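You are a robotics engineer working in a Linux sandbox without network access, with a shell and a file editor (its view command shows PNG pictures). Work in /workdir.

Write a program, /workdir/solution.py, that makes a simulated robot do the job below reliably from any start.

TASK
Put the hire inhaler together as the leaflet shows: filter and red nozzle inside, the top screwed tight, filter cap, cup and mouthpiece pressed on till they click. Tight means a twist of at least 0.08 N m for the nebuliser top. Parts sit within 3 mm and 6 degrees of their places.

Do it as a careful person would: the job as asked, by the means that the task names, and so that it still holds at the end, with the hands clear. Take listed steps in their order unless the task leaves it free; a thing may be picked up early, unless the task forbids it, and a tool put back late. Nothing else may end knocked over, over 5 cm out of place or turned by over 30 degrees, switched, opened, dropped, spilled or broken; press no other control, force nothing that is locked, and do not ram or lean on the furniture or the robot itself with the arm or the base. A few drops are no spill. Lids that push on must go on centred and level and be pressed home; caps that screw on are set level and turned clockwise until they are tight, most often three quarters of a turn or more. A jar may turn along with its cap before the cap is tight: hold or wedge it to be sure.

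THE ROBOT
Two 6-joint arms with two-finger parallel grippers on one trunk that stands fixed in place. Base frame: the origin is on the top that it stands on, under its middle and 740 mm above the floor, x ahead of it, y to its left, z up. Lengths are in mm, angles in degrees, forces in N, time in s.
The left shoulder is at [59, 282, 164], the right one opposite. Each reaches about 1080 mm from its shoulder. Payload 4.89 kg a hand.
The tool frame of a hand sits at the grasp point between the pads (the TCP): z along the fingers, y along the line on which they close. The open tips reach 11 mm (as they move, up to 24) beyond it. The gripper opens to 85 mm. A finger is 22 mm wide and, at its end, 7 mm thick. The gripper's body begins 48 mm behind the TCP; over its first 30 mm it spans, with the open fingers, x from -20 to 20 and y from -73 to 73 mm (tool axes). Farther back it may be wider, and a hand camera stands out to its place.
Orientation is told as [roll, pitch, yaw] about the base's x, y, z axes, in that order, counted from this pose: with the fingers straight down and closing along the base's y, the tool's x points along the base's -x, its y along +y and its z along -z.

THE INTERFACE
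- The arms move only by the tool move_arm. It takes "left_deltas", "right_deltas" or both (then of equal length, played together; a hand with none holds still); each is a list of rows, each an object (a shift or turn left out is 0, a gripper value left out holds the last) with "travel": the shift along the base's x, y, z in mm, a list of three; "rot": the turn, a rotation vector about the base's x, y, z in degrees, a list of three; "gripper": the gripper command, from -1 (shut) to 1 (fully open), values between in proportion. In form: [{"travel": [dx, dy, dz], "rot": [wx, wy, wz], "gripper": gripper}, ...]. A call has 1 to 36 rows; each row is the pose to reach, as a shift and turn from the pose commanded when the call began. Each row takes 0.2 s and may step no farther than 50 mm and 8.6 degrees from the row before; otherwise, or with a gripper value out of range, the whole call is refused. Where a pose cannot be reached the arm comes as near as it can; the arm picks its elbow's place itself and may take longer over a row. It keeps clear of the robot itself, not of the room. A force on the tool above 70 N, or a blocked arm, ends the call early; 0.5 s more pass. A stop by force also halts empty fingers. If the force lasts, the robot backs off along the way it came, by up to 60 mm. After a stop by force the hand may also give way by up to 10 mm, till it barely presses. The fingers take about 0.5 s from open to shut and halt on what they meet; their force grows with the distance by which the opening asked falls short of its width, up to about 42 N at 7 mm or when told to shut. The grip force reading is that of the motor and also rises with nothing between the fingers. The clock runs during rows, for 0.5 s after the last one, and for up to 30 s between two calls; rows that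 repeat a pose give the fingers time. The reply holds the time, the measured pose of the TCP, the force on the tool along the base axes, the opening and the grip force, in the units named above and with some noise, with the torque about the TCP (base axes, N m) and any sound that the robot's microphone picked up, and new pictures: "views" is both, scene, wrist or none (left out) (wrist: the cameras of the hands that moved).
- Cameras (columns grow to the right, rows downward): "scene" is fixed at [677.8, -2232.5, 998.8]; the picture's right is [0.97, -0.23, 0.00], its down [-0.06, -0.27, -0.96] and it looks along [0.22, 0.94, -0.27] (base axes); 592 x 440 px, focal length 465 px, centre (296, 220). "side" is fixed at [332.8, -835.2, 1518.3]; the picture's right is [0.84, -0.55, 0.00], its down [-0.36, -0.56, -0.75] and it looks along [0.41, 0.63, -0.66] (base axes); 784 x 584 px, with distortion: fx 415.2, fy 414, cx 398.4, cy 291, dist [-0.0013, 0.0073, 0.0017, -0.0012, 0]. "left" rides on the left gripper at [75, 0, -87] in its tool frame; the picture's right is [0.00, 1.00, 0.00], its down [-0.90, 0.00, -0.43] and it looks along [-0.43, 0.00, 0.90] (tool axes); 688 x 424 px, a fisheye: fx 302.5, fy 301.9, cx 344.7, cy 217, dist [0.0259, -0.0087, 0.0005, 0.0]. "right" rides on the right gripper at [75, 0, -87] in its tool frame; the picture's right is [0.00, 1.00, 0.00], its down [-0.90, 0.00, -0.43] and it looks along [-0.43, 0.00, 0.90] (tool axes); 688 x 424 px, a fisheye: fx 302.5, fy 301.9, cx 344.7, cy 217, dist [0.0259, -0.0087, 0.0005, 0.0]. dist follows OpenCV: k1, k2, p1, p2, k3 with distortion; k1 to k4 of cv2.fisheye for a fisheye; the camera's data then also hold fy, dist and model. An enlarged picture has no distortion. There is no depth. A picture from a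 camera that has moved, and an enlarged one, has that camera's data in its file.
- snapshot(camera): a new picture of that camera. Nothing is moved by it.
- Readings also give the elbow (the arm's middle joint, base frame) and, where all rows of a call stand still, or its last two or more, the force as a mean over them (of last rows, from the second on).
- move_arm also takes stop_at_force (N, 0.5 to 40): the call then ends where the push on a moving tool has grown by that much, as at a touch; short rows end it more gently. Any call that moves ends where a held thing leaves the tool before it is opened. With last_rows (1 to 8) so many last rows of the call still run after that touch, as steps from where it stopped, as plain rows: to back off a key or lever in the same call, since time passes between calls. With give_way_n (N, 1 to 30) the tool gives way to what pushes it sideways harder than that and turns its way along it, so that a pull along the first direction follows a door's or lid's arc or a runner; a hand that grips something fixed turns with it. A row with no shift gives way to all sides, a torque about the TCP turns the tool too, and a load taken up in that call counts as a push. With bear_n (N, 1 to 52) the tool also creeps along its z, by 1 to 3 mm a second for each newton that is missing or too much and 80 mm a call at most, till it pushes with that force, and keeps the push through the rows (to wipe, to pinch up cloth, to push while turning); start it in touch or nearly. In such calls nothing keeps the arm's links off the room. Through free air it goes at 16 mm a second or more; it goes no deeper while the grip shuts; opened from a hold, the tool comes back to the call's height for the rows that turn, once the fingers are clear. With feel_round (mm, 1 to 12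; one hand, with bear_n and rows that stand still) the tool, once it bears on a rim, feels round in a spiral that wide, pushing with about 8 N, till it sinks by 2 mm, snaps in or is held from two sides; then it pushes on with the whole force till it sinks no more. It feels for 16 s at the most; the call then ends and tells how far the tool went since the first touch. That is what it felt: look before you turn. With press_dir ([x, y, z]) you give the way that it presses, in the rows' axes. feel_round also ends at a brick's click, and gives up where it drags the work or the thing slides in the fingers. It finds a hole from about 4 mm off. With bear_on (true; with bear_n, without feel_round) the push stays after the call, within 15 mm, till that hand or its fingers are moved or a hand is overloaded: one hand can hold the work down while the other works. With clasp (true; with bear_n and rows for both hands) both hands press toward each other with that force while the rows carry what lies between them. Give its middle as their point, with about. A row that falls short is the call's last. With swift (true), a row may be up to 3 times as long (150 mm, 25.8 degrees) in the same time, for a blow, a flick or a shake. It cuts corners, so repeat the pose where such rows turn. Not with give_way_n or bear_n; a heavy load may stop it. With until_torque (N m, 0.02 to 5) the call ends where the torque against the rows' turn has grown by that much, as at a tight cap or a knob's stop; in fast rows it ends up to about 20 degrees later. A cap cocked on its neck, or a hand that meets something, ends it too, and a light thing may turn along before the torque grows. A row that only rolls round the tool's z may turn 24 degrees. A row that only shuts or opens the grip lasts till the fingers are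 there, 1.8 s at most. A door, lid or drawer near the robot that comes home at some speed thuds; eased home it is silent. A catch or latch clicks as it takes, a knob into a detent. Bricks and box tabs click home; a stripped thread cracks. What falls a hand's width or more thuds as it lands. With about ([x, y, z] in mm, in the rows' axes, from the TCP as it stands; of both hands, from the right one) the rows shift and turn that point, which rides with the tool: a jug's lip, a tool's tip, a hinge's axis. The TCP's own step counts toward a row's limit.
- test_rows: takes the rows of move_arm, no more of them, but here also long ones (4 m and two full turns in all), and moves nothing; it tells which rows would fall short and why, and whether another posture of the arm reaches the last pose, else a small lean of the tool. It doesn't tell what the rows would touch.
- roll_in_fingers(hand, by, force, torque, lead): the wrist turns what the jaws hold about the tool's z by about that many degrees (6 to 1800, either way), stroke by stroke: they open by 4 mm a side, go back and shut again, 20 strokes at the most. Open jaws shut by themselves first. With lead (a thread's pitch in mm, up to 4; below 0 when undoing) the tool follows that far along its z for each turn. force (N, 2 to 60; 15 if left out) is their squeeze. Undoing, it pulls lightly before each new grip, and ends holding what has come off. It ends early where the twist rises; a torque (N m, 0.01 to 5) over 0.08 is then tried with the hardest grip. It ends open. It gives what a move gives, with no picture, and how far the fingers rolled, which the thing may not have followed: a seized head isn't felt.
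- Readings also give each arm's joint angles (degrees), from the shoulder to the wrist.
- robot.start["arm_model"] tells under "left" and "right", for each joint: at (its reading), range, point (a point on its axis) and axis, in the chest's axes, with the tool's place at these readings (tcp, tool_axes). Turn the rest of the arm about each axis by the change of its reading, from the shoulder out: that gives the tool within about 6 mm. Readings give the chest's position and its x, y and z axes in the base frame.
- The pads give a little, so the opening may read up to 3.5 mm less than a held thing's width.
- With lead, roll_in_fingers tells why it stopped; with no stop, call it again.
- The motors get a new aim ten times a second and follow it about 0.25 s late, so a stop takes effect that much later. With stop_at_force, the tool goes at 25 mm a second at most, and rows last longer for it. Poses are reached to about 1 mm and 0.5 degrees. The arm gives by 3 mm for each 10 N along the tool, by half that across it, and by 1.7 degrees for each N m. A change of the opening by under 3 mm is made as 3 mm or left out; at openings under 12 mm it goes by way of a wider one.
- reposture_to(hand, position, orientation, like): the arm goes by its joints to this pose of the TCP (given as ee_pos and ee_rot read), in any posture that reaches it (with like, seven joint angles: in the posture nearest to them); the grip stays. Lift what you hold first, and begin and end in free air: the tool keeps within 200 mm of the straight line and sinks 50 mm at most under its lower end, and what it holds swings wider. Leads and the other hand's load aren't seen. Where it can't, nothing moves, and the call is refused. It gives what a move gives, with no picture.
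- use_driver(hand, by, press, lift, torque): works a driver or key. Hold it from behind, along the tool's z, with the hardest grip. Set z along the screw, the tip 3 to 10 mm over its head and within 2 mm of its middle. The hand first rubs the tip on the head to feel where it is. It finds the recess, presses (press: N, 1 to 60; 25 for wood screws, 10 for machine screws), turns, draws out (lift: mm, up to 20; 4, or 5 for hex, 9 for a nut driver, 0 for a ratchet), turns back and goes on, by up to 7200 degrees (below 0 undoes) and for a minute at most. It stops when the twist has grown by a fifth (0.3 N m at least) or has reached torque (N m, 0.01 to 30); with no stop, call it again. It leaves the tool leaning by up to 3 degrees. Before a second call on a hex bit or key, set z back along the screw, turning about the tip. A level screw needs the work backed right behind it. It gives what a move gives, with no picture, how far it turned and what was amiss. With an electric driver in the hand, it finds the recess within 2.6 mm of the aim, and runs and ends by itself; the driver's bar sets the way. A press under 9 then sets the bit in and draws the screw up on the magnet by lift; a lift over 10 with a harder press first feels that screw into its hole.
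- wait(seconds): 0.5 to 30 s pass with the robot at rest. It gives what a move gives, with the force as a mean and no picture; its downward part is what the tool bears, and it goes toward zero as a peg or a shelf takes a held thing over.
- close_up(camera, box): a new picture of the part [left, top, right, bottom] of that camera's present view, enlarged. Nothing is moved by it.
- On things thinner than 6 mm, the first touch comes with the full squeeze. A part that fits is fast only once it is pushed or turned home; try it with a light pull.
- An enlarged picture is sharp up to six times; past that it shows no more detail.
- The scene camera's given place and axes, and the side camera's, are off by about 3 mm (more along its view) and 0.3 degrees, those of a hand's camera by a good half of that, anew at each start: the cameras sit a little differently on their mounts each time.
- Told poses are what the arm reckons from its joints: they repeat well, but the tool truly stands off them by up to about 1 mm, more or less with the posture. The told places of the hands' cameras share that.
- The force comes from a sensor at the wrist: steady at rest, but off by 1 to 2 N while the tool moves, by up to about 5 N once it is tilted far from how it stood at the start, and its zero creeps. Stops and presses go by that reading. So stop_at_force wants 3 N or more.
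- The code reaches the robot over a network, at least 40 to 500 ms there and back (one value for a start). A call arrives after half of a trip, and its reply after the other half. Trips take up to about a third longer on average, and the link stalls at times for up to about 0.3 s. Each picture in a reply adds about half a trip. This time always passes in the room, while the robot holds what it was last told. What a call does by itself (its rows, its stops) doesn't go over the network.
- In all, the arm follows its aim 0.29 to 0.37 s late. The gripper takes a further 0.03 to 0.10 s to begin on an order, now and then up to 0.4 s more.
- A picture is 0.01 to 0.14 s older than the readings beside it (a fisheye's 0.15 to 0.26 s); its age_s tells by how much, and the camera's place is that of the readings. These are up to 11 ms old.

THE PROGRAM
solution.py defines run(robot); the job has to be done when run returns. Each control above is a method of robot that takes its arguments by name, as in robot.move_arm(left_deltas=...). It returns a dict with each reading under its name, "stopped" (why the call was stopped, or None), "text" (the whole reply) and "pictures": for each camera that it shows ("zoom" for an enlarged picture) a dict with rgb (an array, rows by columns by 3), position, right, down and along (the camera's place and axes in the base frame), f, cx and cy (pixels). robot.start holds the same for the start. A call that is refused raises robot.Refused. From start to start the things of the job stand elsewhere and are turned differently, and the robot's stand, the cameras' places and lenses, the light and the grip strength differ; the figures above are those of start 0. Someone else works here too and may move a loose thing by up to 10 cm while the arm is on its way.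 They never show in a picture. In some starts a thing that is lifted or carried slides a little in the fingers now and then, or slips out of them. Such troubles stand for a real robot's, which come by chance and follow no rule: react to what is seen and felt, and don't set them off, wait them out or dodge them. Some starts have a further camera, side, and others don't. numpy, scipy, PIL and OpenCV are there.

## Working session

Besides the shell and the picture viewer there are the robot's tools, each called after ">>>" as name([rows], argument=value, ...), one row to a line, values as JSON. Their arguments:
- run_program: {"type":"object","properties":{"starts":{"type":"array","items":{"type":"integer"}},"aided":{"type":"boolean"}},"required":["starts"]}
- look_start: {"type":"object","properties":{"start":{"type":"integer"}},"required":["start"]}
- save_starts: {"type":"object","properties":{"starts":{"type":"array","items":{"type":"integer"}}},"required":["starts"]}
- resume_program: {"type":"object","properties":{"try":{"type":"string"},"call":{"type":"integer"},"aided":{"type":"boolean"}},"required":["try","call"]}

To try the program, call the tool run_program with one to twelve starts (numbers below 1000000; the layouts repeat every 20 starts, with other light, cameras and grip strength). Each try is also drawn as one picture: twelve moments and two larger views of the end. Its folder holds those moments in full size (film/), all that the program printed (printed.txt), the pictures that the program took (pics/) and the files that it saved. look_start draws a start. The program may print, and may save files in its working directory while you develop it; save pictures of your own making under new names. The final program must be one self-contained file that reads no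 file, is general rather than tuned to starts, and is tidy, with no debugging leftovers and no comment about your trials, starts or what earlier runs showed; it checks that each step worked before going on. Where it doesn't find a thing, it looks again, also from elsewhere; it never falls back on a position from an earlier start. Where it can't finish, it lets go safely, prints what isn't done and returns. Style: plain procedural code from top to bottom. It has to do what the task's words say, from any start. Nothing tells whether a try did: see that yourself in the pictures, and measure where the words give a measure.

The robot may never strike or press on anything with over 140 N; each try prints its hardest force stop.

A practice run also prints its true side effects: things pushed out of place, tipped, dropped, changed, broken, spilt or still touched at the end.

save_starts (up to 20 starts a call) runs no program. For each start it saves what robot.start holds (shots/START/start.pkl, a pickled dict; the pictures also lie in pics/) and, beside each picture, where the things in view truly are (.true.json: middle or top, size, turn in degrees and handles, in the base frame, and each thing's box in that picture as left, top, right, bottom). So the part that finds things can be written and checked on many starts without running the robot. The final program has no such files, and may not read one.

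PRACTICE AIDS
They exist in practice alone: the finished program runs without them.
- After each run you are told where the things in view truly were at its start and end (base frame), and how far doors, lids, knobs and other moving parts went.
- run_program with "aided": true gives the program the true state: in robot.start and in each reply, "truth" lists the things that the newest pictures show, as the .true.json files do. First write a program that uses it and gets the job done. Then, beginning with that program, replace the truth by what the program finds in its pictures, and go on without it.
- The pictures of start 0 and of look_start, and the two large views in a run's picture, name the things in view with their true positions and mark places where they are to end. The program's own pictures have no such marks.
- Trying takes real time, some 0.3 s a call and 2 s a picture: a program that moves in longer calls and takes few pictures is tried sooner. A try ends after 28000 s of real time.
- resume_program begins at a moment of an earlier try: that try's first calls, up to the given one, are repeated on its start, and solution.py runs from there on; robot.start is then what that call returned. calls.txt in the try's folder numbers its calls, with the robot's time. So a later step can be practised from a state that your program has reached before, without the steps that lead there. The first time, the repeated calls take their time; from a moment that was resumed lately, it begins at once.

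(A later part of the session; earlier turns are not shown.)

```bash
cd /workdir && cat src/g_pick.py src/h_job.py
```

```text
# ---------------------------------------------------------------- picking a part up and putting it down

def upright_grasps(name, pose):
    """Tool poses that take a standing part by its sides."""
    part = PARTS[name]
    yaws = (yaw_of(pose) + 90, yaw_of(pose) - 90) if name == "mouthpiece" else range(0, 360, 10)
    return [(pose[0] + (part["grip"] + tip_reach(part["width"])) * UP, tool_axes(yaw)) for yaw in yaws]


def main_heading(pose):
    """The heading of a lying part's axis; of a steeper one, that of its tubes on the side that it leans to."""
    if abs(pose[1][2, 2]) < 0.5:
        return heading(pose[1][:, 2])
    return heading(pose[1][:, 1] * (1 if pose[1][2, 1] <= 0 else -1))


def waist_grasp(name, pose, way, lean, swing=0.0, aside=0.0):
    """A tool pose that takes a part at its waist, and the width between the pads.

    The fingers' corners stay off the table, also once the part has been swung about the pads' axis.
    """
    body, axes = body_of(name, pose), tool_axes(way, lean)
    across, along = axes[:, 1], axes[:, 2]
    sideways = body @ across
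    by_ends = np.linalg.norm(across @ pose[1][:, 1 if name == "mouthpiece" else 2:]) > 0.7
    width = np.ptp(sideways) if by_ends else PARTS[name]["width"]
    tip = in_place(PARTS[name]["waist"] * UP, pose) + 8 * along + aside * axes[:, 0]
    tip += across * ((sideways.min() + sideways.max()) / 2 - tip @ across)
    for normal in (UP, turn(across, -swing) @ UP):
        corner = tip @ normal - 11 * np.linalg.norm(np.cross(along, normal))
        tip += normal * max(0, (body @ normal).min() + 2 - corner)
    return (tip - tip_reach(width) * along, axes), width


def useful_grasps(name, pose):
    """Grasps that take a standing part to its place, or swing a fallen one toward upright.

    Each is (tool pose, width, the axes to put the part down with).
    """
    if tilt(pose) < 5:
        return [(grasp, PARTS[name]["width"], None) for grasp in upright_grasps(name, pose)]
    angle, ways = min(tilt(pose), 92), [main_heading(pose)]
    if tilt(pose) > 170:
        ways = main_heading(pose) + np.arange(0, 360, 180 if name == "mouthpiece" else 30)
    return [(*waist_grasp(name, pose, way + flip, share * swing, swing), turn(turn(UP, way)[:, 1], -angle) @ pose[1])
            for way in ways for flip, swing in ((0, -angle), (180, angle))
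            for share in (0.33, 0.39, 0.45, 0.5, 0.55, 0.61, 0.67)]


def carrying_grasps(name, pose):
    """Grasps that only carry a part, as it rests, to where there is more room."""
    step = 15 if abs(pose[1][2, 2]) > 0.99 and name != "mouthpiece" else 90
    return [(*waist_grasp(name, pose, main_heading(pose) + way, lean, aside=aside), pose[1])
            for way in range(0, 360, step) for lean in range(-36, 37, 18) for aside in (-8, 0, 8)]


def plan_seat(hand, load):
    """(cost, pose) for hovering with a held part just above its place and a little past it, so that both show."""
    name, in_tool = load
    part, options = PARTS[name], []
    foot = at_height(PLACES[part["port"]][0], part["seat"])
    for yaw in range(0, 360, part.get("period", 10)):
        seat = chained((foot, PLACES["compressor"][1] @ turn(UP, yaw)), inverse(in_tool))
        hover = shifted(seat, (part["mouth"] - part["seat"] + 10) * UP - 30 * at_height(seat[1][:, 0], 0))
        options.append((effort(hand, [seat, hover], part["width"] + 14, ignore=[name, *at_port(part["port"])]), hover))
    return min(options, key=lambda option: option[0])


def plan_put_down(hand, load, width, axes):
    """(cost, pose) for setting a held part on a free spot of the table, turned like axes but for its heading."""
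    name, in_tool = load
    options = []
    for spot in SPOTS:
        if any(depth_outside(n, pose, spot[None])[0] < 30 for n, pose in PLACES.items() if n not in (name, *ATTACHED)):
            continue
        for yaw in range(0, 360, 30):
            rest = spot - body_of(name, (0, axes))[:, 2].min() * UP, turn(UP, yaw) @ axes
            pose = chained(rest, inverse(in_tool))
            cost = effort(hand, [pose, drawn_back(pose, 60)], width + 14, ignore=[name], load=load)
            options.append((cost + 0.2 * np.linalg.norm(spot - tool_pose(hand)[0]), pose, rest))

    def retaking(_, rest):
        grasps = useful_grasps(name, rest)
        return min(effort(hand, [grasp], w + 18, ignore=[name]) for grasp, w, _ in grasps[::len(grasps) // 5 + 1])

    return min(with_sequel(options, retaking, 40), key=lambda option: option[0], default=(np.inf, None))[:2]


def plan_pick(name, tried):
    """The way to take a part that leaves most room, both here and where it goes next.

    Returns the hand, its grasp and hovering poses, the width, and the axes to put the part down with, if any.
    """
    pose, options = PLACES[name], []
    spot = spot_under(name, pose)

    def rated(hand, grasp, width, axes):
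        hover = drawn_back(grasp, 115 - grasp[0][2] + spot[2] if tilt(grasp) > 179 else 70)
        cost = effort(hand, [grasp, hover], min(width + 18, 85), ignore=[name])
        cost += 600 * blocked_view(hover, spot + 5 * UP) + 100 * is_parked(hand) + 200 * (hand not in MOUNTS)
        cost += 600 * sum(h == hand and is_near(earlier, grasp) for h, earlier in tried)
        return cost, hand, grasp, hover, width, axes

    def next_step(hand, grasp, _, width, axes):
        load = name, chained(inverse(grasp), pose)
        return (plan_seat(hand, load) if axes is None else plan_put_down(hand, load, width, axes))[0]

    for grasps, detour in ((useful_grasps, 0), (carrying_grasps, 2000)):
        if min([np.inf] + [option[0] for option in options]) > detour:
            for hand in HANDS:
                picks = with_sequel([rated(hand, *grasp) for grasp in grasps(name, pose)], next_step, 5 if detour else 12)
                options += [(cost + detour, *pick) for cost, *pick in picks]
    return cheapest(options, f"the {name} is out of reach")


def hover_over(robot, name):
    """Bring a hand over a part and measure it, until the plan for taking it stays the same. Returns that plan."""
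    tried, seen_by = list(TRIED), None
    for _ in range(7):
        hand, grasp, hover, width, axes = plan_pick(name, tried)
        TRIED[:] = tried + [(hand, grasp)]
        settled = seen_by == hand and is_near(tool_pose(hand), hover)
        take_over(robot, hand)
        set_opening(robot, hand, width + 18)
        travel(robot, hand, hover)
        if settled:
            return hand, grasp, width, axes
        seen_by = hand if confirm_part(robot, hand, name, [spot_under(name, PLACES[name])], 14) else None
        if not seen_by:
            find(robot, hand, [name])
    raise Trouble(f"the {name} could not be measured")


def put_down(robot, hand, axes):
    """Set the held part on the table, turned like axes but for its heading, and draw back."""
    name, width = HELD[hand][0], opening(hand)
    pose, = cheapest([plan_put_down(hand, HELD[hand], width, axes)], f"there is no room to put the {name} down")
    travel(robot, hand, shifted(pose, 30 * UP))
    shift(robot, hand, -40 * UP, 1.2, stop_at_force=3.5)
    rest = chained(pose, HELD.pop(hand)[1])
    PLACES[name] = rest if tilt(rest) > 30 else (at_height(rest[0], 0), turn(UP, yaw_of(rest)))
    set_opening(robot, hand, width + 14)
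    shift(robot, hand, -60 * tool_pose(hand)[1][:, 2], 10)


def pick(robot, name):
    """Lift a part upright, after standing it up if it has fallen over. Returns the hand."""
    for _ in range(6):
        hand, grasp, width, axes = hover_over(robot, name)
        approach(robot, hand, grasp, name)
        grip(robot, hand, name, width)
        position, facing = chained(inverse(tool_pose(hand)), PLACES.pop(name))
        sideways = body_of(name, (position, facing))[:, 1]    # the pads have pushed it to their middle
        HELD[hand] = name, (position - [0, (sideways.min() + sideways.max()) / 2, 0], facing)
        SOUNDS.clear()
        TRIED.clear()
        shift(robot, hand, 55 * UP, 10)
        if axes is None:
            return hand
        put_down(robot, hand, axes)
    raise Trouble(f"the {name} would not stand up")


# ---------------------------------------------------------------- fitting a part

def clicked():
    return any("snap" in sound or "click" in sound for sound in SOUNDS)


def bear(robot, hand, force, **options):
    """Push down with a force. Returns the height that the TCP gets to."""
    send(robot, hand, [((0, 0, 0), (0, 0, 0))] * 6, bear_n=force, press_dir=[0, 0, -1], **options)
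    return tool_pose(hand)[0][2]


def measure_held(hand, picture):
    """Measure how the part sits between the pads; it may have slid or swung."""
    name, expected, frame = HELD[hand][0], held_pose(hand), tool_pose(hand)[1]
    spins = (0, -6, 6, -12, 12, -18, 18) if "period" in PARTS[name] else (0,)
    guesses = [moved(expected, np.array([0, 0, slide, 0, swing, spin]), frame)
               for slide, swing, spin in lattice((0, -4, 4, -8, 8, -12), (0, -8, 8), spins)]
    hidden = cover_of(picture, hand)
    rough, _ = measure(picture, name, guesses, hidden, 7, (1.5, 1, 1.5, 0.3, 2, 3), frame)
    start = np.array([in_place(20 * UP, rough) - in_place(20 * UP, expected), swing_from(expected[1], rough[1])]) @ frame
    change, support = solve(lambda x: [(picture, name, moved(expected, x, frame), hidden)],
                            (0.7, 1, 3, 0.3, 3, 10), start.ravel())
    if support < SEEN:
        raise Trouble(f"the {name} could not be made out in the fingers")
    HELD[hand] = name, chained(inverse(tool_pose(hand)), moved(expected, change, frame))


def line_up(robot, hand):
    """Hover with the held part beside its place until both are measured and the part is level and square."""
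    name = HELD[hand][0]
    part = PARTS[name]
    for _ in range(6):
        travel(robot, hand, *cheapest([plan_seat(hand, HELD[hand])], f"the {name}'s place is out of reach"))
        mouth = at_height(PLACES[part["port"]][0], part["mouth"])
        picture = close_picture(robot, hand, (mouth + in_place(part["height"] * UP, held_pose(hand))) / 2, 50)
        measure_held(hand, picture)
        seen, support = measure_attached(picture, hand, part["onto"], 8)
        error = seen[0] - PLACES[part["onto"]][0]
        if support < SEEN or np.linalg.norm(error) > 6:
            rise_to(robot, hand, tool_pose(hand)[0][2] + 60)
            find(robot, hand, ["compressor"])
            continue
        move_compressor(shifted(PLACES["compressor"], error))
        if tilt(held_pose(hand)) < 2 and abs(twist_of(name, held_pose(hand))) < 2:
            return
    raise Trouble(f"the {name} could not be lined up")


def set_in(robot, hand):
    """Carry the held part to its place, start it in and let go."""
    name = HELD[hand][0]
    part = PARTS[name]
    for _ in range(3):
        line_up(robot, hand)
        for above in (7, 3):
            shift(robot, hand, at_height(PLACES[part["port"]][0], part["mouth"] + above) - held_pose(hand)[0])
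        if shift(robot, hand, (part["seat"] - 5 - held_pose(hand)[0][2]) * UP, 1.5, stop_at_force=4):
            bear(robot, hand, 6 if name in ("nozzle", "top") else 18)
            if held_pose(hand)[0][2] > part["entered"]:
                bear(robot, hand, 12, feel_round=4)
            if held_pose(hand)[0][2] < part["entered"]:
                attach(name, max(held_pose(hand)[0][2], part["seat"]), yaw_of(held_pose(hand)))
                del HELD[hand]
                set_opening(robot, hand, part["width"] + 14)
                return
        shift(robot, hand, (part["mouth"] + 10 - held_pose(hand)[0][2]) * UP, 8)
    raise Trouble(f"the {name} would not go in")


def press_home(robot, hand, name):
    """Press a part down with the fingertips, on its rim if it is the cup, and feel how high it then stands."""
    part, (foot, axes) = PARTS[name], PLACES[name]
    width = 22 if name == "cup" else 0
    home = part["seat"] + part["height"] + tip_reach(width)
    above = at_height(foot, home + foot[2] - part["seat"] + 10)
    rise_to(robot, hand, above[2])
    poses = [(above, tool_axes(yaw_of(tool_pose(hand)) + yaw)) for yaw in range(0, 360, 10)]
    outward = turn(UP, heading(foot - mirror(hand) @ SHOULDER))[:, 0]    # the tips creep this way under load
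    options = [(effort(hand, [pose], width, ignore=at_port(part["port"])) + 10 * width * abs(pose[1][:, 1] @ outward), pose)
               for pose in poses]
    travel(robot, hand, *cheapest(options, f"the {name} cannot be pressed"))
    set_opening(robot, hand, width)
    if not shift(robot, hand, (home - 5 - above[2]) * UP, 1.5, stop_at_force=4):
        detach(name)
        raise Trouble(f"the {name} is not under the fingertips")
    must_click = name in ("cap", "cup", "mouthpiece")
    for force in (10, 25, 38, 52)[must_click:]:
        height = bear(robot, hand, force)
        if height < home + 1.3 and (clicked() or not must_click):
            break
    shift(robot, hand, 25 * UP)
    if not home - 3 < height < home + 1.3:
        raise Trouble(f"the {name} has not gone home")
    PLACES[name] = at_height(foot, part["seat"]), axes


def turn_square(robot, hand, name):
    """Grip a seated part and turn it the way it should point."""
    part = PARTS[name]
    options = [(effort(hand, [grasp], part["width"] + 14, ignore=at_port(part["port"])), grasp)
               for grasp in upright_grasps(name, PLACES[name])]
    grasp, = cheapest(options, f"the {name} cannot be turned")
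    set_opening(robot, hand, part["width"] + 14)
    travel(robot, hand, drawn_back(grasp, 40))
    approach(robot, hand, grasp, name)
    grip(robot, hand, name, part["width"])
    follow(robot, hand, [(tool_pose(hand)[0], turn(UP, -twist_of(name, PLACES[name])) @ tool_pose(hand)[1])])
    set_opening(robot, hand, part["width"] + 14)
    PLACES[name] = PLACES[name][0], PLACES["compressor"][1]


# ---------------------------------------------------------------- screwing the top on

SCREW_HEIGHT = 144.5    # of the TCP, with the pads on the top's band and clear of a hand that holds the cup
TIGHT, FAST = 0.08, 0.23    # N m: the twist that is asked for, and one that only the thread's end resists


def plan_strokes(hand, **scene):
    """(cost, first pose, degrees) of the best clockwise stroke for a hand that stands on the top."""
    poses = [(at_height(PLACES["top"][0], SCREW_HEIGHT), tool_axes(yaw)) for yaw in range(0, 360, 10)]
    risks = [risk(hand, [pose], 56, ignore=at_port("air port"), **scene) for pose in poses]
    rolls = [joints_for(hand, *pose)[5] if r < np.inf else 0 for pose, r in zip(poses, risks)]
    return min(((max(risks[k - j] for j in range(steps + 1)) - 12 * steps, poses[k], 10 * steps)
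                for k in range(36) for steps in range(3, 13) if abs(rolls[k] - rolls[k - steps]) < 10 * steps + 15),
               key=lambda option: option[0])


def screw(robot, hand, degrees):
    """Turn the top clockwise, stroke by stroke, until it stands fast. Returns the twist that it ended at."""
    grasp, stroke = cheapest([plan_strokes(hand)], "the top cannot be turned")
    for _ in range(-(-degrees // stroke)):
        travel(robot, hand, grasp)
        rest = READINGS[hand + "_moment"][2]
        grip(robot, hand, "top", PARTS["top"]["width"], 4.7)
        rows = [(-(1.2 + angle / 120) * UP, -angle * UP) for angle in np.linspace(0, stroke, stroke // 4)]
        stopped = send(robot, hand, rows, until_torque=0.2)
        for _ in range(16 if stopped else 0):
            if READINGS[hand + "_moment"][2] - rest > FAST:
                break
            send(robot, hand, [((0, 0, 0), -0.75 * UP)] * 2)
        twist = READINGS[hand + "_moment"][2] - rest
        set_opening(robot, hand, 56)
        if twist > FAST:
            break
    rise_to(robot, hand, SCREW_HEIGHT + 50)
    return twist


def plan_hold():
    """The hand, with its grip, that can hold the cup from the side while the other one turns."""
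    options = []
    for hand in HANDS:
        for yaw in range(0, 360, 10):
            hold = drawn_back((at_height(PLACES["cup"][0], 96), tool_axes(yaw, 70)), 10)
            cost = risk(hand, [hold, drawn_back(hold, 65)], 60, ignore=at_port("air port"), other_joints=PARKED[other(hand)])
            options.append((cost, hand, hold))
    options = with_sequel(options, lambda h, pose: plan_strokes(other(h), other_joints=joints_for(h, *pose))[0], 16)
    return cheapest(options, "the cup cannot be held from any side")


def tighten(robot):
    """Hold the cup with one hand and turn the top tight with the other. Returns the hand that held."""
    holder, hold = plan_hold()
    turner = other(holder)
    park(robot, turner)
    set_opening(robot, holder, 60)
    travel(robot, holder, drawn_back(hold, 65))
    approach(robot, holder, hold, "cup")
    grip(robot, holder, "cup", PARTS["cup"]["width"], 10)
    set_opening(robot, turner, 56)
    grasp, _ = cheapest([plan_strokes(turner)], "the top cannot be turned")
    travel(robot, turner, drawn_back(grasp, 50))
    approach(robot, turner, grasp, "top")
    if screw(robot, turner, 720) < 1.5 * TIGHT:
        raise Trouble("the top does not get tight")
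    park(robot, turner)
    set_opening(robot, holder, 60)
    shift(robot, holder, -65 * hold[1][:, 2], 20)
    return holder


# ---------------------------------------------------------------- the job

def fit_part(robot, name):
    """One try at a part; it may already sit on the compressor from an earlier try."""
    if name in ATTACHED:
        hand, = cheapest([(overlooks(h)[0][0] + 200 * (h not in MOUNTS), h) for h in HANDS], "the compressor is out of reach")
        park(robot, other(hand))
        inspect(robot, hand)
    else:
        hand = pick(robot, name)
        set_in(robot, hand)
        if name == "top":
            screw(robot, hand, 480)
            PLACES[name] = at_height(PLACES[name][0], PARTS[name]["seat"]), PLACES[name][1]
            inspect(robot, hand)
    if name == "top":
        inspect(robot, tighten(robot))
        return
    for _ in range(3):
        press_home(robot, hand, name)
        inspect(robot, hand)
        if abs(twist_of(name, PLACES[name])) < 3:
            return
        turn_square(robot, hand, name)
    raise Trouble(f"the {name} does not point the right way")


def stand_back(robot):
    """Put down what a hand still holds, let go of everything and park both arms, the higher hand first."""
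    for hand in sorted(PARKED, key=lambda h: -tool_pose(h)[0][2]):
        note(robot.wait(seconds=0.5))
        if hand in HELD and opening(hand) > 6:
            shift(robot, hand, 40 * UP, 10)
            put_down(robot, hand, np.eye(3) if tilt(held_pose(hand)) < 30 else held_pose(hand)[1])
        elif not is_parked(hand):
            HELD.pop(hand, None)
            set_opening(robot, hand, opening(hand) + 14 * (READINGS[hand + "_finger_force"] > 5 and opening(hand) > 6))
            if tool_pose(hand)[0][2] < 260:
                shift(robot, hand, -60 * tool_pose(hand)[1][:, 2], 15)
        park(robot, hand)
        set_opening(robot, hand, 85)


def take_stock(robot, name):
    """After trouble with a part: find the compressor, and whether the part is on it or where else it is."""
    for _ in range(2):
        if not find_in_view(robot, ["compressor"]):
            break
        if name in ATTACHED:
            detach(name)
        else:
            attach(name, PARTS[name]["entered"], yaw_of(PLACES["compressor"]))
    else:
        find(robot, HANDS[0], ["compressor"])
    find_in_view(robot, [n for n in ("leaflet", *PARTS) if n not in (name, *ATTACHED)])
    if name not in ATTACHED:
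        try:
            find(robot, HANDS[0], [name])
        except Trouble:    # it may have dropped into its place, which the fingertips will tell
            attach(name, PARTS[name]["entered"], yaw_of(PLACES["compressor"]))


def survey(robot):
    """Raise both arms and find everything."""
    PLACES["compressor"] = -1000 * UP, np.eye(3)
    PLACES.update({port: (in_place(offset, PLACES["compressor"]), np.eye(3)) for port, offset in PORTS.items()})
    ATTACHED.extend(PORTS)
    for hand in HANDS:
        rise_from_start(robot, hand)
    find(robot, HANDS[0], ["compressor", "leaflet", "top", "cup", "nozzle", "mouthpiece", "cap", "filter"])
    spots = [at_height(PLACES[name][0], 0) for name in PARTS]
    for spot in spots + [(one + two) / 2 for one in spots for two in spots]:
        if all(np.linalg.norm(spot - earlier) > 35 for earlier in SPOTS):
            SPOTS.append(spot)


def run(robot):
    note(robot.start)
    to_do, troubles = list(PARTS), 0
    try:
        survey(robot)
    except (Trouble, robot.Refused) as why:
        print(f"Cannot begin: {why}.")
        troubles = MOST_TRIES
    while to_do and troubles < MOST_TRIES:
        try:
            if troubles:
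                stand_back(robot)
                take_stock(robot, to_do[0])
            fit_part(robot, to_do[0])
            to_do, troubles = to_do[1:], 0
        except (Trouble, robot.Refused) as why:
            print(f"Trouble with the {to_do[0]}: {why}.")
            troubles += 1
    for _ in range(3):
        try:
            stand_back(robot)
            break
        except (Trouble, robot.Refused) as why:
            print(f"Trouble standing back: {why}.")
    print(f"Not done: {', '.join(to_do)}." if to_do else "The inhaler is put together.")
```

```bash
cd /workdir && cat build.sh overlay.py drop.py t_survey.py dev.py sub.py; ls runs | tail -30
```

```text
cd /workdir; if [ "$1" = final ]; then cat src/*.py > solution.py; else cat src/*.py overlay.py $1 > solution.py; fi; python3 -m py_compile solution.py && wc -l solution.py


# ================================================================ DEV OVERLAY
import pickle, time, traceback
np.set_printoptions(precision=1, suppress=True, linewidth=200)
_LOG = []; _TRUE = {}; _TXT = open('log.txt', 'w'); _CALLS = open('moves.txt', 'w'); _SUM = []; _HOOK = [None]
_N = {'inhaler compressor':'compressor','air filter':'filter','nozzle insert':'nozzle','filter cap':'cap','medicine cup':'cup','nebuliser top':'top','mouthpiece':'mouthpiece','leaflet':'leaflet'}
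def _p(*a): print(f"[{_R.n:3d} {READINGS.get('time_s',0):4.0f}s]", *a, file=_TXT, flush=True)
_print = print
def print(*a, **k):
    if not k: _p('PRINT', *a)
    _print(*a, **k)
class _Robot:
    def __init__(s, r): s.r = r; s.start = r.start; s.Refused = r.Refused; s.n = 0
    def __getattr__(s, k):
        def call(**kw):
            r = _HOOK[0](s, k, kw) if _HOOK[0] else None
            return r or s.raw(k, kw)
        return call
    def raw(s, k, kw):
        s.n += 1
        r = getattr(s.r, k)(**kw)
        for t in r.get('truth') or []:
            n = _N.get(t['name'])
            if n and t['centre'][0] < 800:
                v = (*t['centre'], t['yaw'], t['tilt'])
                if n in _TRUE and np.abs(np.subtract(v, _TRUE[n])).max() > 1.5: _p('      TRUE', n, *(int(x) for x in v))
                _TRUE[n] = v
        for c, p in (r.get('pictures') or {}).items():
            q = {a: b for a, b in p.items() if a != 'rgb'}
            q.update(jpg=cv2.imencode('.jpg', p['rgb'], [cv2.IMWRITE_JPEG_QUALITY, 97, cv2.IMWRITE_JPEG_SAMPLING_FACTOR, cv2.IMWRITE_JPEG_SAMPLING_FACTOR_444])[1], call=s.n, hand=kw.get('camera'), truth=dict(_TRUE), fits=[],
                     state=pickle.dumps(dict(READINGS={a: b for a, b in READINGS.items() if a not in ('pictures', 'truth')}, PLACES=PLACES, ATTACHED=ATTACHED, HELD=HELD, MOUNTS=MOUNTS, PARKED=PARKED, SPOTS=SPOTS)))
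            p['index'] = len(_LOG); _LOG.append(q)
        if k == 'move_arm':
            h = 'left' if 'left_deltas' in kw else 'right'
            _print(s.n, h, r[h + '_ee_pos'], r[h + '_ee_rot'], 'w', r[h + '_width'], r[h + '_finger_force'], 'F', r[h + '_wrist_force'], 'J', r[h + '_joint angles'], r.get('stopped'), '|', ' / '.join(l for l in r['text'].splitlines() if not l.startswith(('left_', 'right_', 'time', 'chest', 'truth')))[:400], file=_CALLS, flush=True)
        heard = [l for l in r['text'].splitlines() if l.startswith('heard')]
        if heard or (r.get('stopped') and 'as much as was asked' not in r['stopped']): _p('   **', k, heard, (r.get('stopped') or '')[:90])
        return r
def _wrap(name, show):
    f = globals()[name]
    def g(*a, **k):
        r = f(*a, **k); show(r, *a, **k); return r
    globals()[name] = g
def _measure(r, picture, name, guesses, *a):
    _LOG[picture['index']]['fits'].append((name, r[0], r[1], guesses[0], a[1:]))
    _p(f"   pic {picture['index']} {name} {r[0][0]} d {r[0][0]-guesses[0][0]} yaw {yaw_of(r[0]):.1f} tilt {tilt(r[0]):.0f} sup {r[1]:.2f}")
_wrap('measure', _measure)
_wrap('calibrate', lambda r, robot, hand: _p('calibrated', hand, MOUNTS[hand].round(2).tolist(), PLACES['compressor'][0], round(yaw_of(PLACES['compressor']), 1), f'sup {_S[-1]:.2f}'))
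_wrap('find_in_view', lambda r, robot, names: _p('found', ' '.join(f"{n} {PLACES[n][0].round().tolist()} {yaw_of(PLACES[n]):.0f}/{tilt(PLACES[n]):.0f}" for n in names if n not in r), 'MISSING' * bool(r), *r))
_wrap('hover_over', lambda r, robot, name: _p('taking', name, r[0], f"yaw {yaw_of(r[1])+180:.0f} lean {180-tilt(r[1]):.0f} w {r[2]:.1f}", r[1][0]))
_wrap('put_down', lambda r, robot, hand, axes: _p('put down', hand, tool_pose(hand)[0], f"lean {180-tilt(tool_pose(hand)):.0f}"))
_wrap('inspect', lambda r, robot, hand: _p('inspected', hand, PLACES['compressor'][0], f"{yaw_of(PLACES['compressor']):.1f}", *(f"{n} {twist_of(n, PLACES[n]):.1f}" for n in ('cap', 'mouthpiece') if n in ATTACHED)))
_wrap('turn_square', lambda r, robot, hand, name: (_p('turned square', name), _SUM.append('squared ' + name)))
_S = []
_wrap('solve', lambda r, *a: _S.append(r[1]))
_wrap('cheapest', lambda r, options, failure: _p(f"   plan {min(o[0] for o in options):.0f}", failure[:30]))
_mh = measure_held
def measure_held(hand, picture):
    _S.clear(); n = HELD[hand][0]; before = held_pose(hand); fr = tool_pose(hand)[1]
    try: _mh(hand, picture)
    finally:
        now = held_pose(hand); _LOG[picture['index']]['fits'][-1] = (n, now, max(_S), None, None)
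        _p(f"   pic {picture['index']} held", n, (now[0] - before[0]) @ fr, swing_from(before[1], now[1]) @ fr, 'at', now[0], f"tilt {tilt(now):.1f} sup {_S[0]:.2f} {max(_S):.2f}")
_F = []
_wrap('send', lambda r, robot, hand, rows, **k: _F.append((tool_pose(hand)[0][2], *READINGS[hand + '_wrist_force'], READINGS[hand + '_moment'][2], r, k)))
def _bear(r, robot, hand, force, **k):
    base = (held_pose(hand)[0][2] - tool_pose(hand)[0][2]) if hand in HELD else -tip_reach(opening(hand)) - PARTS[ATTACHED[-1]]['height']
    _p('   bear', HELD[hand][0] if hand in HELD else ATTACHED[-1], force, k, 'grip' if hand in HELD else 'tips', ' '.join(f"{f[0]+base:.1f}:{f[3]:.0f}({np.hypot(f[1],f[2]):.0f})" for f in _F[-2:]))
_wrap('bear', _bear)
_screw = screw
def screw(robot, hand, d):
    _F.clear(); r = _screw(robot, hand, d); _SUM.append(f'twist {r:.2f}')
    _p('   screw', hand, plan_strokes(hand)[2], round(r, 2), ' '.join(f"{f[3]:.0f}({np.hypot(f[1],f[2]):.0f})N/{f[4]:.2f}{'!' * bool(f[5])}" for f in _F if f[6] or abs(f[4]) > 0.1)); return r
_wrap('plan_hold', lambda r: _p('   hold', r[0], round(heading(r[1][1][:, 2]))))
_run = run
def run(robot):
    global _R
    _R = _Robot(robot); t = time.time()
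    try: _run(_R)
    except Exception: print(traceback.format_exc())
    print(*_SUM, f"| {READINGS.get('time_s',0):.0f}s cpu {time.process_time():.0f}")
    pickle.dump(_LOG, open('log.pkl', 'wb'))


# ---- harness: let go of parts on purpose to practise the recovery
_pick = pick; _DROPPED = set(); _RNG = []
def pick(robot, name):
    hand = _pick(robot, name)
    if not _RNG: _RNG.append(np.random.default_rng(int(robot.start['pictures']['left']['rgb'].sum()) + SEED))
    g = _RNG[0]
    if not DROP: DROP.extend(g.choice(list(PARTS), 2, replace=False))
    if name in _DROPPED or name not in DROP: return hand
    _DROPPED.add(name)
    p, a = tool_pose(hand); ang = g.uniform(0, 2 * np.pi); lean = g.uniform(*LEAN)
    if g.uniform() < FAR:
        goal = plan_seat(hand, HELD[hand])[1]; travel(robot, hand, goal)
        shift(robot, hand, g.uniform(-0.4, 1.1) * at_height(PLACES[PARTS[name]['port']][0] - held_pose(hand)[0], 0))
    else:
        follow(robot, hand, [(p + g.uniform(-10, 30) * UP, turn([np.cos(ang), np.sin(ang), 0], lean) @ a)])
    _p('  INJECT', name, tool_pose(hand)[0], f'lean {180-tilt(tool_pose(hand)):.0f}')
    set_opening(robot, hand, opening(hand) + 14); note(robot.wait(seconds=0.5)); set_opening(robot, hand, 0)
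    shift(robot, hand, 5 * UP)
    return hand
SEED = 2; DROP = []; LEAN = (0, 15); FAR = 1.0
import dev
from dev import *
# replay the survey's pictures of a run
run=sys.argv[1]; L=load(run)
class Rb:
    i=0
    def wait(s,**k): return dict(text='')
    def snapshot(s,camera): s.i+=1; q=dict(L[s.i-1]); q['rgb']=cv2.imdecode(q['jpg'],1); return dict(pictures={camera:q})
    def close_up(s,camera,box): s.i+=1; q=dict(L[s.i-1]); q['rgb']=cv2.imdecode(q['jpg'],1); return dict(pictures={'zoom':q})
pic(L,0); t=time.time()
print(find_in_view(Rb(),["compressor", "leaflet", "top", "cup", "nozzle", "mouthpiece", "cap", "filter"]),time.time()-t)
for n,p in PLACES.items(): print(n,p[0],round(yaw_of(p)),round(tilt(p)))
import pickle,glob,re,time,sys,os
os.chdir('/workdir')
exec(''.join(open(f).read() for f in sorted(glob.glob('src/*.py'))))
from truth import layout
from showlog import grid
np.set_printoptions(precision=2,suppress=True,linewidth=200)
def drawn(p,items,hidden=None):
    im=p['rgb'].copy()
    if hidden is None: hidden=np.zeros(im.shape[:2],bool)
    im[hidden]=im[hidden]*0.8+np.array([40,0,0])
    for n,pose in items:
        for u in outline(p,n,pose,hidden)[1]: cv2.circle(im,tuple(((u-.5)*8).astype(int)),12,(255,255,0),-1,cv2.LINE_AA,3)
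    return im
def load(run):
    L=pickle.load(open((glob.glob(f'runs/{run}/log.pkl')+glob.glob(f'runs/{run}*/log.pkl'))[0],'rb'))
    return L
def pic(L,i):
    q=dict(L[i]); q['rgb']=cv2.imdecode(q['jpg'],1); 
    st=pickle.loads(q['state'])
    for k,v in st.items():
        g=globals()[k]; g.clear(); (g.extend if isinstance(g,list) else g.update)(v)
    if q['hand'] in MOUNTS: q=corrected(q,MOUNTS[q['hand']])
    return q
def sub(path, pairs):
    s=open(path).read()
    for a,b in pairs:
        assert s.count(a)==1,(path,a[:70],s.count(a))
        s=s.replace(a,b)
    open(path,'w').write(s)
def swap(path,start,end,new):
    s=open(path).read(); i=s.index(start); j=s.index(end,i+1) if end else len(s)
    open(path,'w').write(s[:i]+new+s[j:])
024_start2
024_start5
025_start10
025_start11
025_start14
025_start16
025_start19
025_start3
025_start5
025_start7
026_start20
026_start21
026_start22
026_start23
026_start24
026_start25
026_start26
026_start27
026_start28
026_start29
026_start30
026_start31
027_start32
027_start33
027_start34
027_start35
027_start36
027_start37
027_start38
027_start39
```

```bash
cd /workdir && cat v2.py v3.py; grep -n -E "INJECT|found|PRINT|filter .*sup (0\.[6-9]|1)" runs/027_start36/log.txt | head -60 | cut -c1-200
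```

```text
from dev import *
items=eval(sys.argv[1]); cols=int(sys.argv[2]); size=int(sys.argv[3]); ims=[]
for run,idx in items:
    L=load(run)
    for i in idx:
        p=pic(L,i)
        ims.append((drawn(p,[(f[0],f[1]) for f in p['fits'][-3:]]) if len(sys.argv)<5 else p['rgb'],f"{run[-2:]}:{i} c{p['call']} "+' '.join(f"{f[0][:8]} {f[2]:.2f}" for f in p['fits'][-3:])))
grid(ims,'/tmp/m.png',cols,size)
from dev import *
items=eval(sys.argv[1]); cols=int(sys.argv[2]); size=int(sys.argv[3]); ims=[]
for run,idx in items:
    L=load(run)
    for i in idx:
        p=pic(L,i); name=p['fits'][0][0]; b=max([f for f in p['fits'] if f[0]==name],key=lambda f:f[2])
        im=drawn(p,[b[:2]]); c=project(p,in_place(PARTS[name]['height']/2*UP,b[1])).astype(int); r=int(48*p['f']/np.linalg.norm(p['position']-b[1][0]))
        im=cv2.copyMakeBorder(im,r,r,r,r,0)[c[1]:c[1]+2*r,c[0]:c[0]+2*r]
        ims.append((im,f"{run[-2:]}:{i} {name} {tilt(b[1]):.0f} {b[2]:.2f}"))
grid(ims,'/tmp/m.png',cols,size)
1:[  9   15s]    pic 2 filter port [282.7 -57.5  74. ] d [-4.4  1.6  0. ] yaw 113.6 tilt 0 sup 1.00
21:[ 21   36s]    pic 8 filter [ 425.4 -122.4    0. ] d [-3.7  3.9  0. ] yaw -0.3 tilt 0 sup 0.91
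22:[ 21   36s]    pic 8 filter [ 416.5 -127.6    7. ] d [-2.6 -1.3  0. ] yaw 30.2 tilt 90 sup 0.79
23:[ 21   36s] found compressor [264.0, -13.0, 0.0] 113/0 leaflet [151.0, -248.0, 0.0] 136/0 top [142.0, 91.0, 0.0] 1/0 cup [195.0, 146.0, 0.0] 3/0 nozzle [480.0, -30.0, 0.0] -2/0 mouthpiece [97.0, 16
25:[ 24   45s]    pic 9 filter port [286.5 -56.5  75.8] d [3.7 1.1 1.8] yaw 113.6 tilt 0 sup 0.89
27:[ 27   50s]    pic 10 filter port [287.4 -58.3  75.8] d [ 4.7 -0.6  1.8] yaw 113.6 tilt 0 sup 0.98
29:[ 30   55s]    pic 11 filter port [288.7 -57.   75.8] d [5.9 0.7 1.8] yaw 113.6 tilt 0 sup 1.00
33:[ 36   66s]    pic 12 filter [ 430.5 -121.7   -0. ] d [ 5.2  0.7 -0. ] yaw -0.3 tilt 0 sup 0.90
40:[ 45   86s]   INJECT filter [250.9 -72.7 130.8] lean 0
42:[ 49   90s] PRINT Trouble with the filter: the filter has slipped out of the fingers.
43:[ 62  107s]    pic 15 filter port [ 307.5 -126.3   74. ] d [-1.5  2.7  0. ] yaw 113.4 tilt 0 sup 1.00
45:[ 62  107s] found compressor [288.0, -82.0, 0.0] 114/0 
64:[ 76  123s] found leaflet [150.0, -247.0, 0.0] 136/0 cap [397.0, -188.0, -0.0] 166/0 cup [194.0, 148.0, 0.0] 5/0 nozzle [480.0, -30.0, -0.0] 0/0 top [142.0, 93.0, 0.0] -0/0 mouthpiece [96.0, 167.0,
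68:[ 84  134s]    pic 26 filter [ 210.9 -454.9    7. ] d [-11.3  -8.7   0. ] yaw -93.3 tilt 90 sup 0.71
69:[ 84  134s] found filter [211.0, -455.0, 7.0] -93/90 
70:[ 84  134s] PRINT Trouble with the filter: the filter is out of reach.
71:[ 94  144s]    pic 29 filter port [ 307.5 -126.3   74. ] d [-1.6  0.8  0. ] yaw 111.6 tilt 0 sup 1.00
73:[ 94  144s] found compressor [288.0, -82.0, 0.0] 114/0 
92:[108  159s] found leaflet [150.0, -247.0, 0.0] 136/0 cap [397.0, -188.0, 0.0] 166/0 cup [194.0, 147.0, -0.0] -0/0 nozzle [480.0, -30.0, 0.0] -0/0 top [141.0, 93.0, 0.0] 0/0 mouthpiece [96.0, 167.0,
96:[116  171s]    pic 40 filter [ 211.2 -454.4    7. ] d [-11.   -8.2   0. ] yaw -96.4 tilt 90 sup 0.80
97:[116  171s] found filter [211.0, -454.0, 7.0] -96/90 
98:[116  171s] PRINT Trouble with the filter: the filter is out of reach.
99:[126  180s]    pic 43 filter port [ 307.5 -126.3   74. ] d [-1.7  0.8  0. ] yaw 109.7 tilt 0 sup 0.99
101:[126  180s] found compressor [288.0, -82.0, 0.0] 114/0 
120:[140  196s] found leaflet [150.0, -247.0, 0.0] 136/0 cap [397.0, -188.0, 0.0] 165/0 cup [194.0, 147.0, 0.0] -0/0 nozzle [480.0, -30.0, 0.0] -0/0 top [142.0, 93.0, 0.0] -0/0 mouthpiece [96.0, 167.0
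124:[148  208s]    pic 54 filter [ 211.5 -455.2    7. ] d [-11.3  -9.   -0. ] yaw -101.9 tilt 90 sup 0.73
125:[148  208s] found filter [212.0, -455.0, 7.0] -102/90 
126:[148  208s] PRINT Trouble with the filter: the filter is out of reach.
127:[158  218s]    pic 57 filter port [ 307.5 -126.2   74. ] d [-1.6  0.9  0. ] yaw 107.9 tilt 0 sup 0.99
129:[158  218s] found compressor [288.0, -82.0, 0.0] 114/0 
148:[172  234s] found leaflet [150.0, -247.0, 0.0] 136/0 cap [397.0, -188.0, 0.0] 166/0 cup [194.0, 148.0, 0.0] 0/0 nozzle [480.0, -30.0, 0.0] 0/0 top [141.0, 93.0, 0.0] 1/0 mouthpiece [96.0, 167.0, 0
152:[180  245s]    pic 68 filter [ 210.9 -454.8    7. ] d [-11.3  -8.6   0. ] yaw -93.3 tilt 90 sup 0.70
153:[180  245s] found filter [211.0, -455.0, 7.0] -93/90 
154:[180  245s] PRINT Trouble with the filter: the filter is out of reach.
155:[190  255s]    pic 71 filter port [ 307.5 -126.3   74. ] d [-1.6  0.8  0. ] yaw 106.1 tilt 0 sup 1.00
157:[190  255s] found compressor [288.0, -82.0, 0.0] 114/0 
176:[204  270s] found leaflet [150.0, -247.0, -0.0] 136/0 cap [397.0, -188.0, 0.0] 166/0 cup [194.0, 148.0, 0.0] 0/0 nozzle [480.0, -30.0, 0.0] -1/0 top [142.0, 93.0, -0.0] -0/0 mouthpiece [96.0, 167.
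180:[212  282s]    pic 82 filter [ 211.  -454.8    7. ] d [-11.3  -8.7   0. ] yaw -93.4 tilt 90 sup 0.71
181:[212  282s] found filter [211.0, -455.0, 7.0] -93/90 
182:[212  282s] PRINT Trouble with the filter: the filter is out of reach.
183:[216  287s] PRINT Not done: filter, cap, cup, nozzle, top, mouthpiece.
184:[216  287s] PRINT | 287s cpu 93
```

```bash
cd /workdir && grep -n -E "INJECT|found|PRINT|filter .*sup (0\.[6-9]|1)" runs/027_start35/log.txt | head -60 | cut -c1-200
```

```text
1:[  9   17s]    pic 2 filter port [324.3 -42.8  74. ] d [-1.8  1.5  0. ] yaw 157.8 tilt 0 sup 0.99
27:[ 23   47s]    pic 9 filter [465.6  -5.9   0. ] d [-3.5  5.   0. ] yaw -0.7 tilt 0 sup 0.87
28:[ 23   47s]    pic 9 filter [458.2 -11.6   7. ] d [-1.  -0.7  0. ] yaw 38.3 tilt 90 sup 0.82
29:[ 23   47s] found compressor [280.0, -24.0, 0.0] 157/0 leaflet [155.0, -245.0, 0.0] 141/0 top [91.0, 69.0, 0.0] -1/0 cup [225.0, 132.0, 0.0] 3/0 nozzle [416.0, -165.0, 0.0] 1/0 mouthpiece [66.0, 15
31:[ 26   55s]    pic 10 filter port [324.5 -44.7  75. ] d [ 0.3 -2.   1. ] yaw 157.8 tilt 0 sup 1.00
33:[ 30   62s]    pic 11 filter port [324.3 -42.5  74.4] d [0.2 0.2 0.4] yaw 157.8 tilt 0 sup 0.96
35:[ 34   70s]    pic 12 filter port [322.3 -43.1  74.9] d [-1.8 -0.4  0.9] yaw 157.8 tilt 0 sup 1.00
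38:[ 39   80s]    pic 13 filter [464.   -6.8   0. ] d [-1.6 -0.9  0. ] yaw 0.4 tilt 0 sup 0.91
45:[ 46   98s]   INJECT filter [313.2 -51.8 129.7] lean 0
47:[ 50  104s] PRINT Trouble with the filter: the filter has slipped out of the fingers.
48:[ 64  124s]    pic 16 filter port [324.3 -42.7  74. ] d [-1.5  3.9  0. ] yaw 157.2 tilt 0 sup 0.99
50:[ 64  124s] found compressor [280.0, -24.0, 0.0] 157/0 
75:[ 80  151s] found leaflet [156.0, -246.0, 0.0] 141/0 cap [379.0, -208.0, 0.0] 109/0 cup [226.0, 130.0, 0.0] -0/0 nozzle [416.0, -165.0, 0.0] 1/0 top [92.0, 67.0, 0.0] 1/0 mouthpiece [66.0, 150.0, 0
83:[ 92  169s]    pic 30 filter [ 61.9 -48.8   7. ] d [ 1.6 -7.6  0. ] yaw -41.4 tilt 90 sup 0.64
87:[ 96  173s]    pic 32 filter [ 273.5 -450.1    7. ] d [ 25.5 -15.5   0. ] yaw -100.5 tilt 90 sup 0.86
88:[ 96  173s] found filter [274.0, -450.0, 7.0] -101/90 
89:[ 96  173s] PRINT Trouble with the filter: the filter is out of reach.
90:[106  185s]    pic 35 filter port [324.3 -42.7  74. ] d [-1.5  3.3  0. ] yaw 158.2 tilt 0 sup 0.99
92:[106  185s] found compressor [280.0, -24.0, 0.0] 157/0 
117:[122  212s] found leaflet [156.0, -246.0, -0.0] 141/0 cap [379.0, -208.0, 0.0] 108/0 cup [226.0, 130.0, 0.0] 0/0 nozzle [416.0, -165.0, 0.0] 1/0 top [92.0, 67.0, 0.0] -0/0 mouthpiece [66.0, 150.0,
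125:[134  230s]    pic 49 filter [ 77.8 -62.1   7. ] d [ 17.2 -20.8   0. ] yaw 142.1 tilt 90 sup 0.65
129:[138  235s]    pic 51 filter [ 326.4 -283.9    7. ] d [ -4.6 -16.6   0. ] yaw -53.7 tilt 90 sup 0.66
130:[138  235s] found filter [326.0, -284.0, 7.0] -54/90 
131:[138  235s] PRINT Trouble with the filter: the filter is out of reach.
132:[148  246s]    pic 54 filter port [324.3 -42.7  74. ] d [-1.1  3.4  0. ] yaw 158.4 tilt 0 sup 0.99
134:[148  246s] found compressor [280.0, -24.0, 0.0] 157/0 
159:[164  273s] found leaflet [156.0, -246.0, 0.0] 141/0 cap [379.0, -208.0, 0.0] 109/0 cup [226.0, 130.0, 0.0] -1/0 nozzle [416.0, -165.0, 0.0] 1/0 top [92.0, 67.0, 0.0] -0/0 mouthpiece [66.0, 150.0,
167:[176  290s]    pic 68 filter [ 77.9 -62.    7. ] d [ 17.3 -20.7   0. ] yaw 142.6 tilt 90 sup 0.64
171:[180  295s]    pic 70 filter [ 273.5 -450.     7. ] d [ 25.7 -15.5   0. ] yaw -100.3 tilt 90 sup 0.84
172:[180  295s] found filter [274.0, -450.0, 7.0] -100/90 
173:[180  295s] PRINT Trouble with the filter: the filter is out of reach.
174:[190  306s]    pic 73 filter port [324.3 -42.8  74. ] d [-1.5  3.3  0. ] yaw 159.3 tilt 0 sup 1.00
176:[190  306s] found compressor [280.0, -24.0, 0.0] 157/0 
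201:[206  333s] found leaflet [156.0, -246.0, 0.0] 141/0 cap [379.0, -208.0, 0.0] 108/0 cup [226.0, 130.0, 0.0] 2/0 nozzle [416.0, -165.0, 0.0] 1/0 top [92.0, 67.0, 0.0] 0/0 mouthpiece [66.0, 150.0, 0
209:[218  350s]    pic 87 filter [ 77.1 -61.9   7. ] d [ 16.5 -20.8   0. ] yaw 140.0 tilt 90 sup 0.66
210:[218  350s] found filter [77.0, -62.0, 7.0] 140/90 
211:[218  350s] PRINT Trouble with the filter: the filter is out of reach.
212:[228  362s]    pic 90 filter port [324.3 -42.7  74. ] d [-1.1  3.7  0. ] yaw 159.0 tilt 0 sup 0.98
214:[228  362s] found compressor [280.0, -24.0, 0.0] 157/0 
239:[244  389s] found leaflet [156.0, -246.0, 0.0] 141/0 cap [379.0, -208.0, 0.0] 110/0 cup [226.0, 130.0, 0.0] 3/0 nozzle [416.0, -165.0, 0.0] 1/0 top [92.0, 67.0, 0.0] 1/0 mouthpiece [66.0, 150.0, 0
247:[256  406s]    pic 104 filter [ 77.  -62.1   7. ] d [ 16.4 -20.8   0. ] yaw 138.6 tilt 90 sup 0.64
253:[262  412s]    pic 107 filter [295.3 -61.8  81. ] d [-48.8 -52.1   0. ] yaw -147.6 tilt 90 sup 0.74
254:[262  412s] found filter [295.0, -62.0, 81.0] -148/90 
256:[267  429s]    pic 108 filter [285.5 -68.3  74. ] d [-1.4 -1.2  0. ] yaw -1.0 tilt 0 sup 0.61
257:[267  429s]    pic 108 filter [295.9 -62.   81. ] d [19.   5.2  0. ] yaw -148.3 tilt 90 sup 0.85
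269:[283  470s]    pic 109 filter [465.9  -5.3   0. ] d [0.2 0.6 0. ] yaw 1.0 tilt 0 sup 0.91
276:[291  488s]    pic 110 filter [348.  -24.2  92.3] d [-0.1  0.5 -1.5] yaw -12.4 tilt 1 sup 0.86
277:[291  488s]    pic 110 held filter [0.4 0.5 0.4] [-0.  -0.  -0.6] at [347.4 -24.6  93.4] tilt 0.5 sup 0.86 0.86
278:[291  488s]    pic 110 filter port [323.5 -43.8  74. ] d [-0.7 -1.1  0. ] yaw 159.0 tilt 0 sup 0.92
407:[482  920s]   INJECT mouthpiece [234.6 -25.6 204.7] lean 0
411:[486  926s] PRINT Trouble with the mouthpiece: the mouthpiece has slipped out of the fingers.
414:[499  945s] found compressor [279.0, -24.0, 0.0] 158/0 
415:[503  949s] found leaflet [156.0, -245.0, 0.0] 141/0 
422:[509  956s] found mouthpiece [301.0, -179.0, 37.0] -98/180 
476:[547 1098s] found mouthpiece [219.0, 13.0, 85.0] -24/51 
508:[563 1192s] found mouthpiece [400.0, -192.0, 11.0] -33/53 
528:[575 1260s] found mouthpiece [400.0, -192.0, 11.0] -33/53 
548:[587 1324s] found mouthpiece [399.0, -192.0, 11.0] -33/53 
568:[599 1388s] found mouthpiece [400.0, -192.0, 11.0] -33/53 
588:[612 1452s] found mouthpiece [400.0, -192.0, 11.0] -32/53 
```

```bash
cd /workdir && python3 v2.py "[('027_start36',[24,26]),('027_start35',[30,32,49,51])]" 3 420 && sed -n 405,600p runs/027_start35/log.txt | grep -v "   pic" | cut -c1-170 | head -70
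```

```text
[481  916s]       TRUE mouthpiece 232 -29 187 162 1
[482  919s]       TRUE mouthpiece 237 -18 186 162 1
[482  920s]   INJECT mouthpiece [234.6 -25.6 204.7] lean 0
[483  920s]       TRUE mouthpiece 308 -178 20 -95 176
[483  920s]    ** move_arm ['heard: thud'] 
[484  922s]       TRUE mouthpiece 308 -180 18 -98 179
[486  926s] PRINT Trouble with the mouthpiece: the mouthpiece has slipped out of the fingers.
[499  945s] found compressor [279.0, -24.0, 0.0] 158/0 
[503  949s] found leaflet [156.0, -245.0, 0.0] 141/0 
[509  956s] found mouthpiece [301.0, -179.0, 37.0] -98/180 
[509  956s]    plan 739 the mouthpiece is out of reach
[514  976s]    plan 553 the mouthpiece is out of reach
[517  999s] taking mouthpiece left yaw 352 lean 51 w 28.0 [ 310.1 -180.4   25.4]
[520 1006s]       TRUE mouthpiece 308 -181 73 -98 179
[520 1008s]    plan 347 there is no room to put the mo
[521 1008s]       TRUE mouthpiece 404 -180 98 143 87
[522 1014s]       TRUE mouthpiece 404 -180 67 143 87
[523 1015s]       TRUE mouthpiece 404 -180 36 143 87
[524 1022s]       TRUE mouthpiece 403 -182 36 143 90
[525 1026s] put down left [ 433.4 -141.9   82.2] lean 41
[525 1026s]    plan 1008 the mouthpiece is out of reach
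[547 1098s] found mouthpiece [219.0, 13.0, 85.0] -24/51 
[547 1098s]    plan 1284 the mouthpiece is out of reach
[563 1192s] found mouthpiece [400.0, -192.0, 11.0] -33/53 
[563 1192s]    plan 301 the mouthpiece is out of reach
[575 1260s] found mouthpiece [400.0, -192.0, 11.0] -33/53 
[575 1260s]    plan 285 the mouthpiece is out of reach
[587 1324s] found mouthpiece [399.0, -192.0, 11.0] -33/53 
[587 1324s]    plan 286 the mouthpiece is out of reach
[599 1388s] found mouthpiece [400.0, -192.0, 11.0] -33/53 
[599 1388s]    plan 286 the mouthpiece is out of reach
[612 1452s] found mouthpiece [400.0, -192.0, 11.0] -32/53 
[612 1452s]    plan 285 the mouthpiece is out of reach
[617 1467s] PRINT Trouble with the mouthpiece: the mouthpiece could not be measured.
[631 1501s] found compressor [279.0, -24.0, 0.0] 158/0 
[635 1505s] found leaflet [156.0, -245.0, 0.0] 141/0 
```

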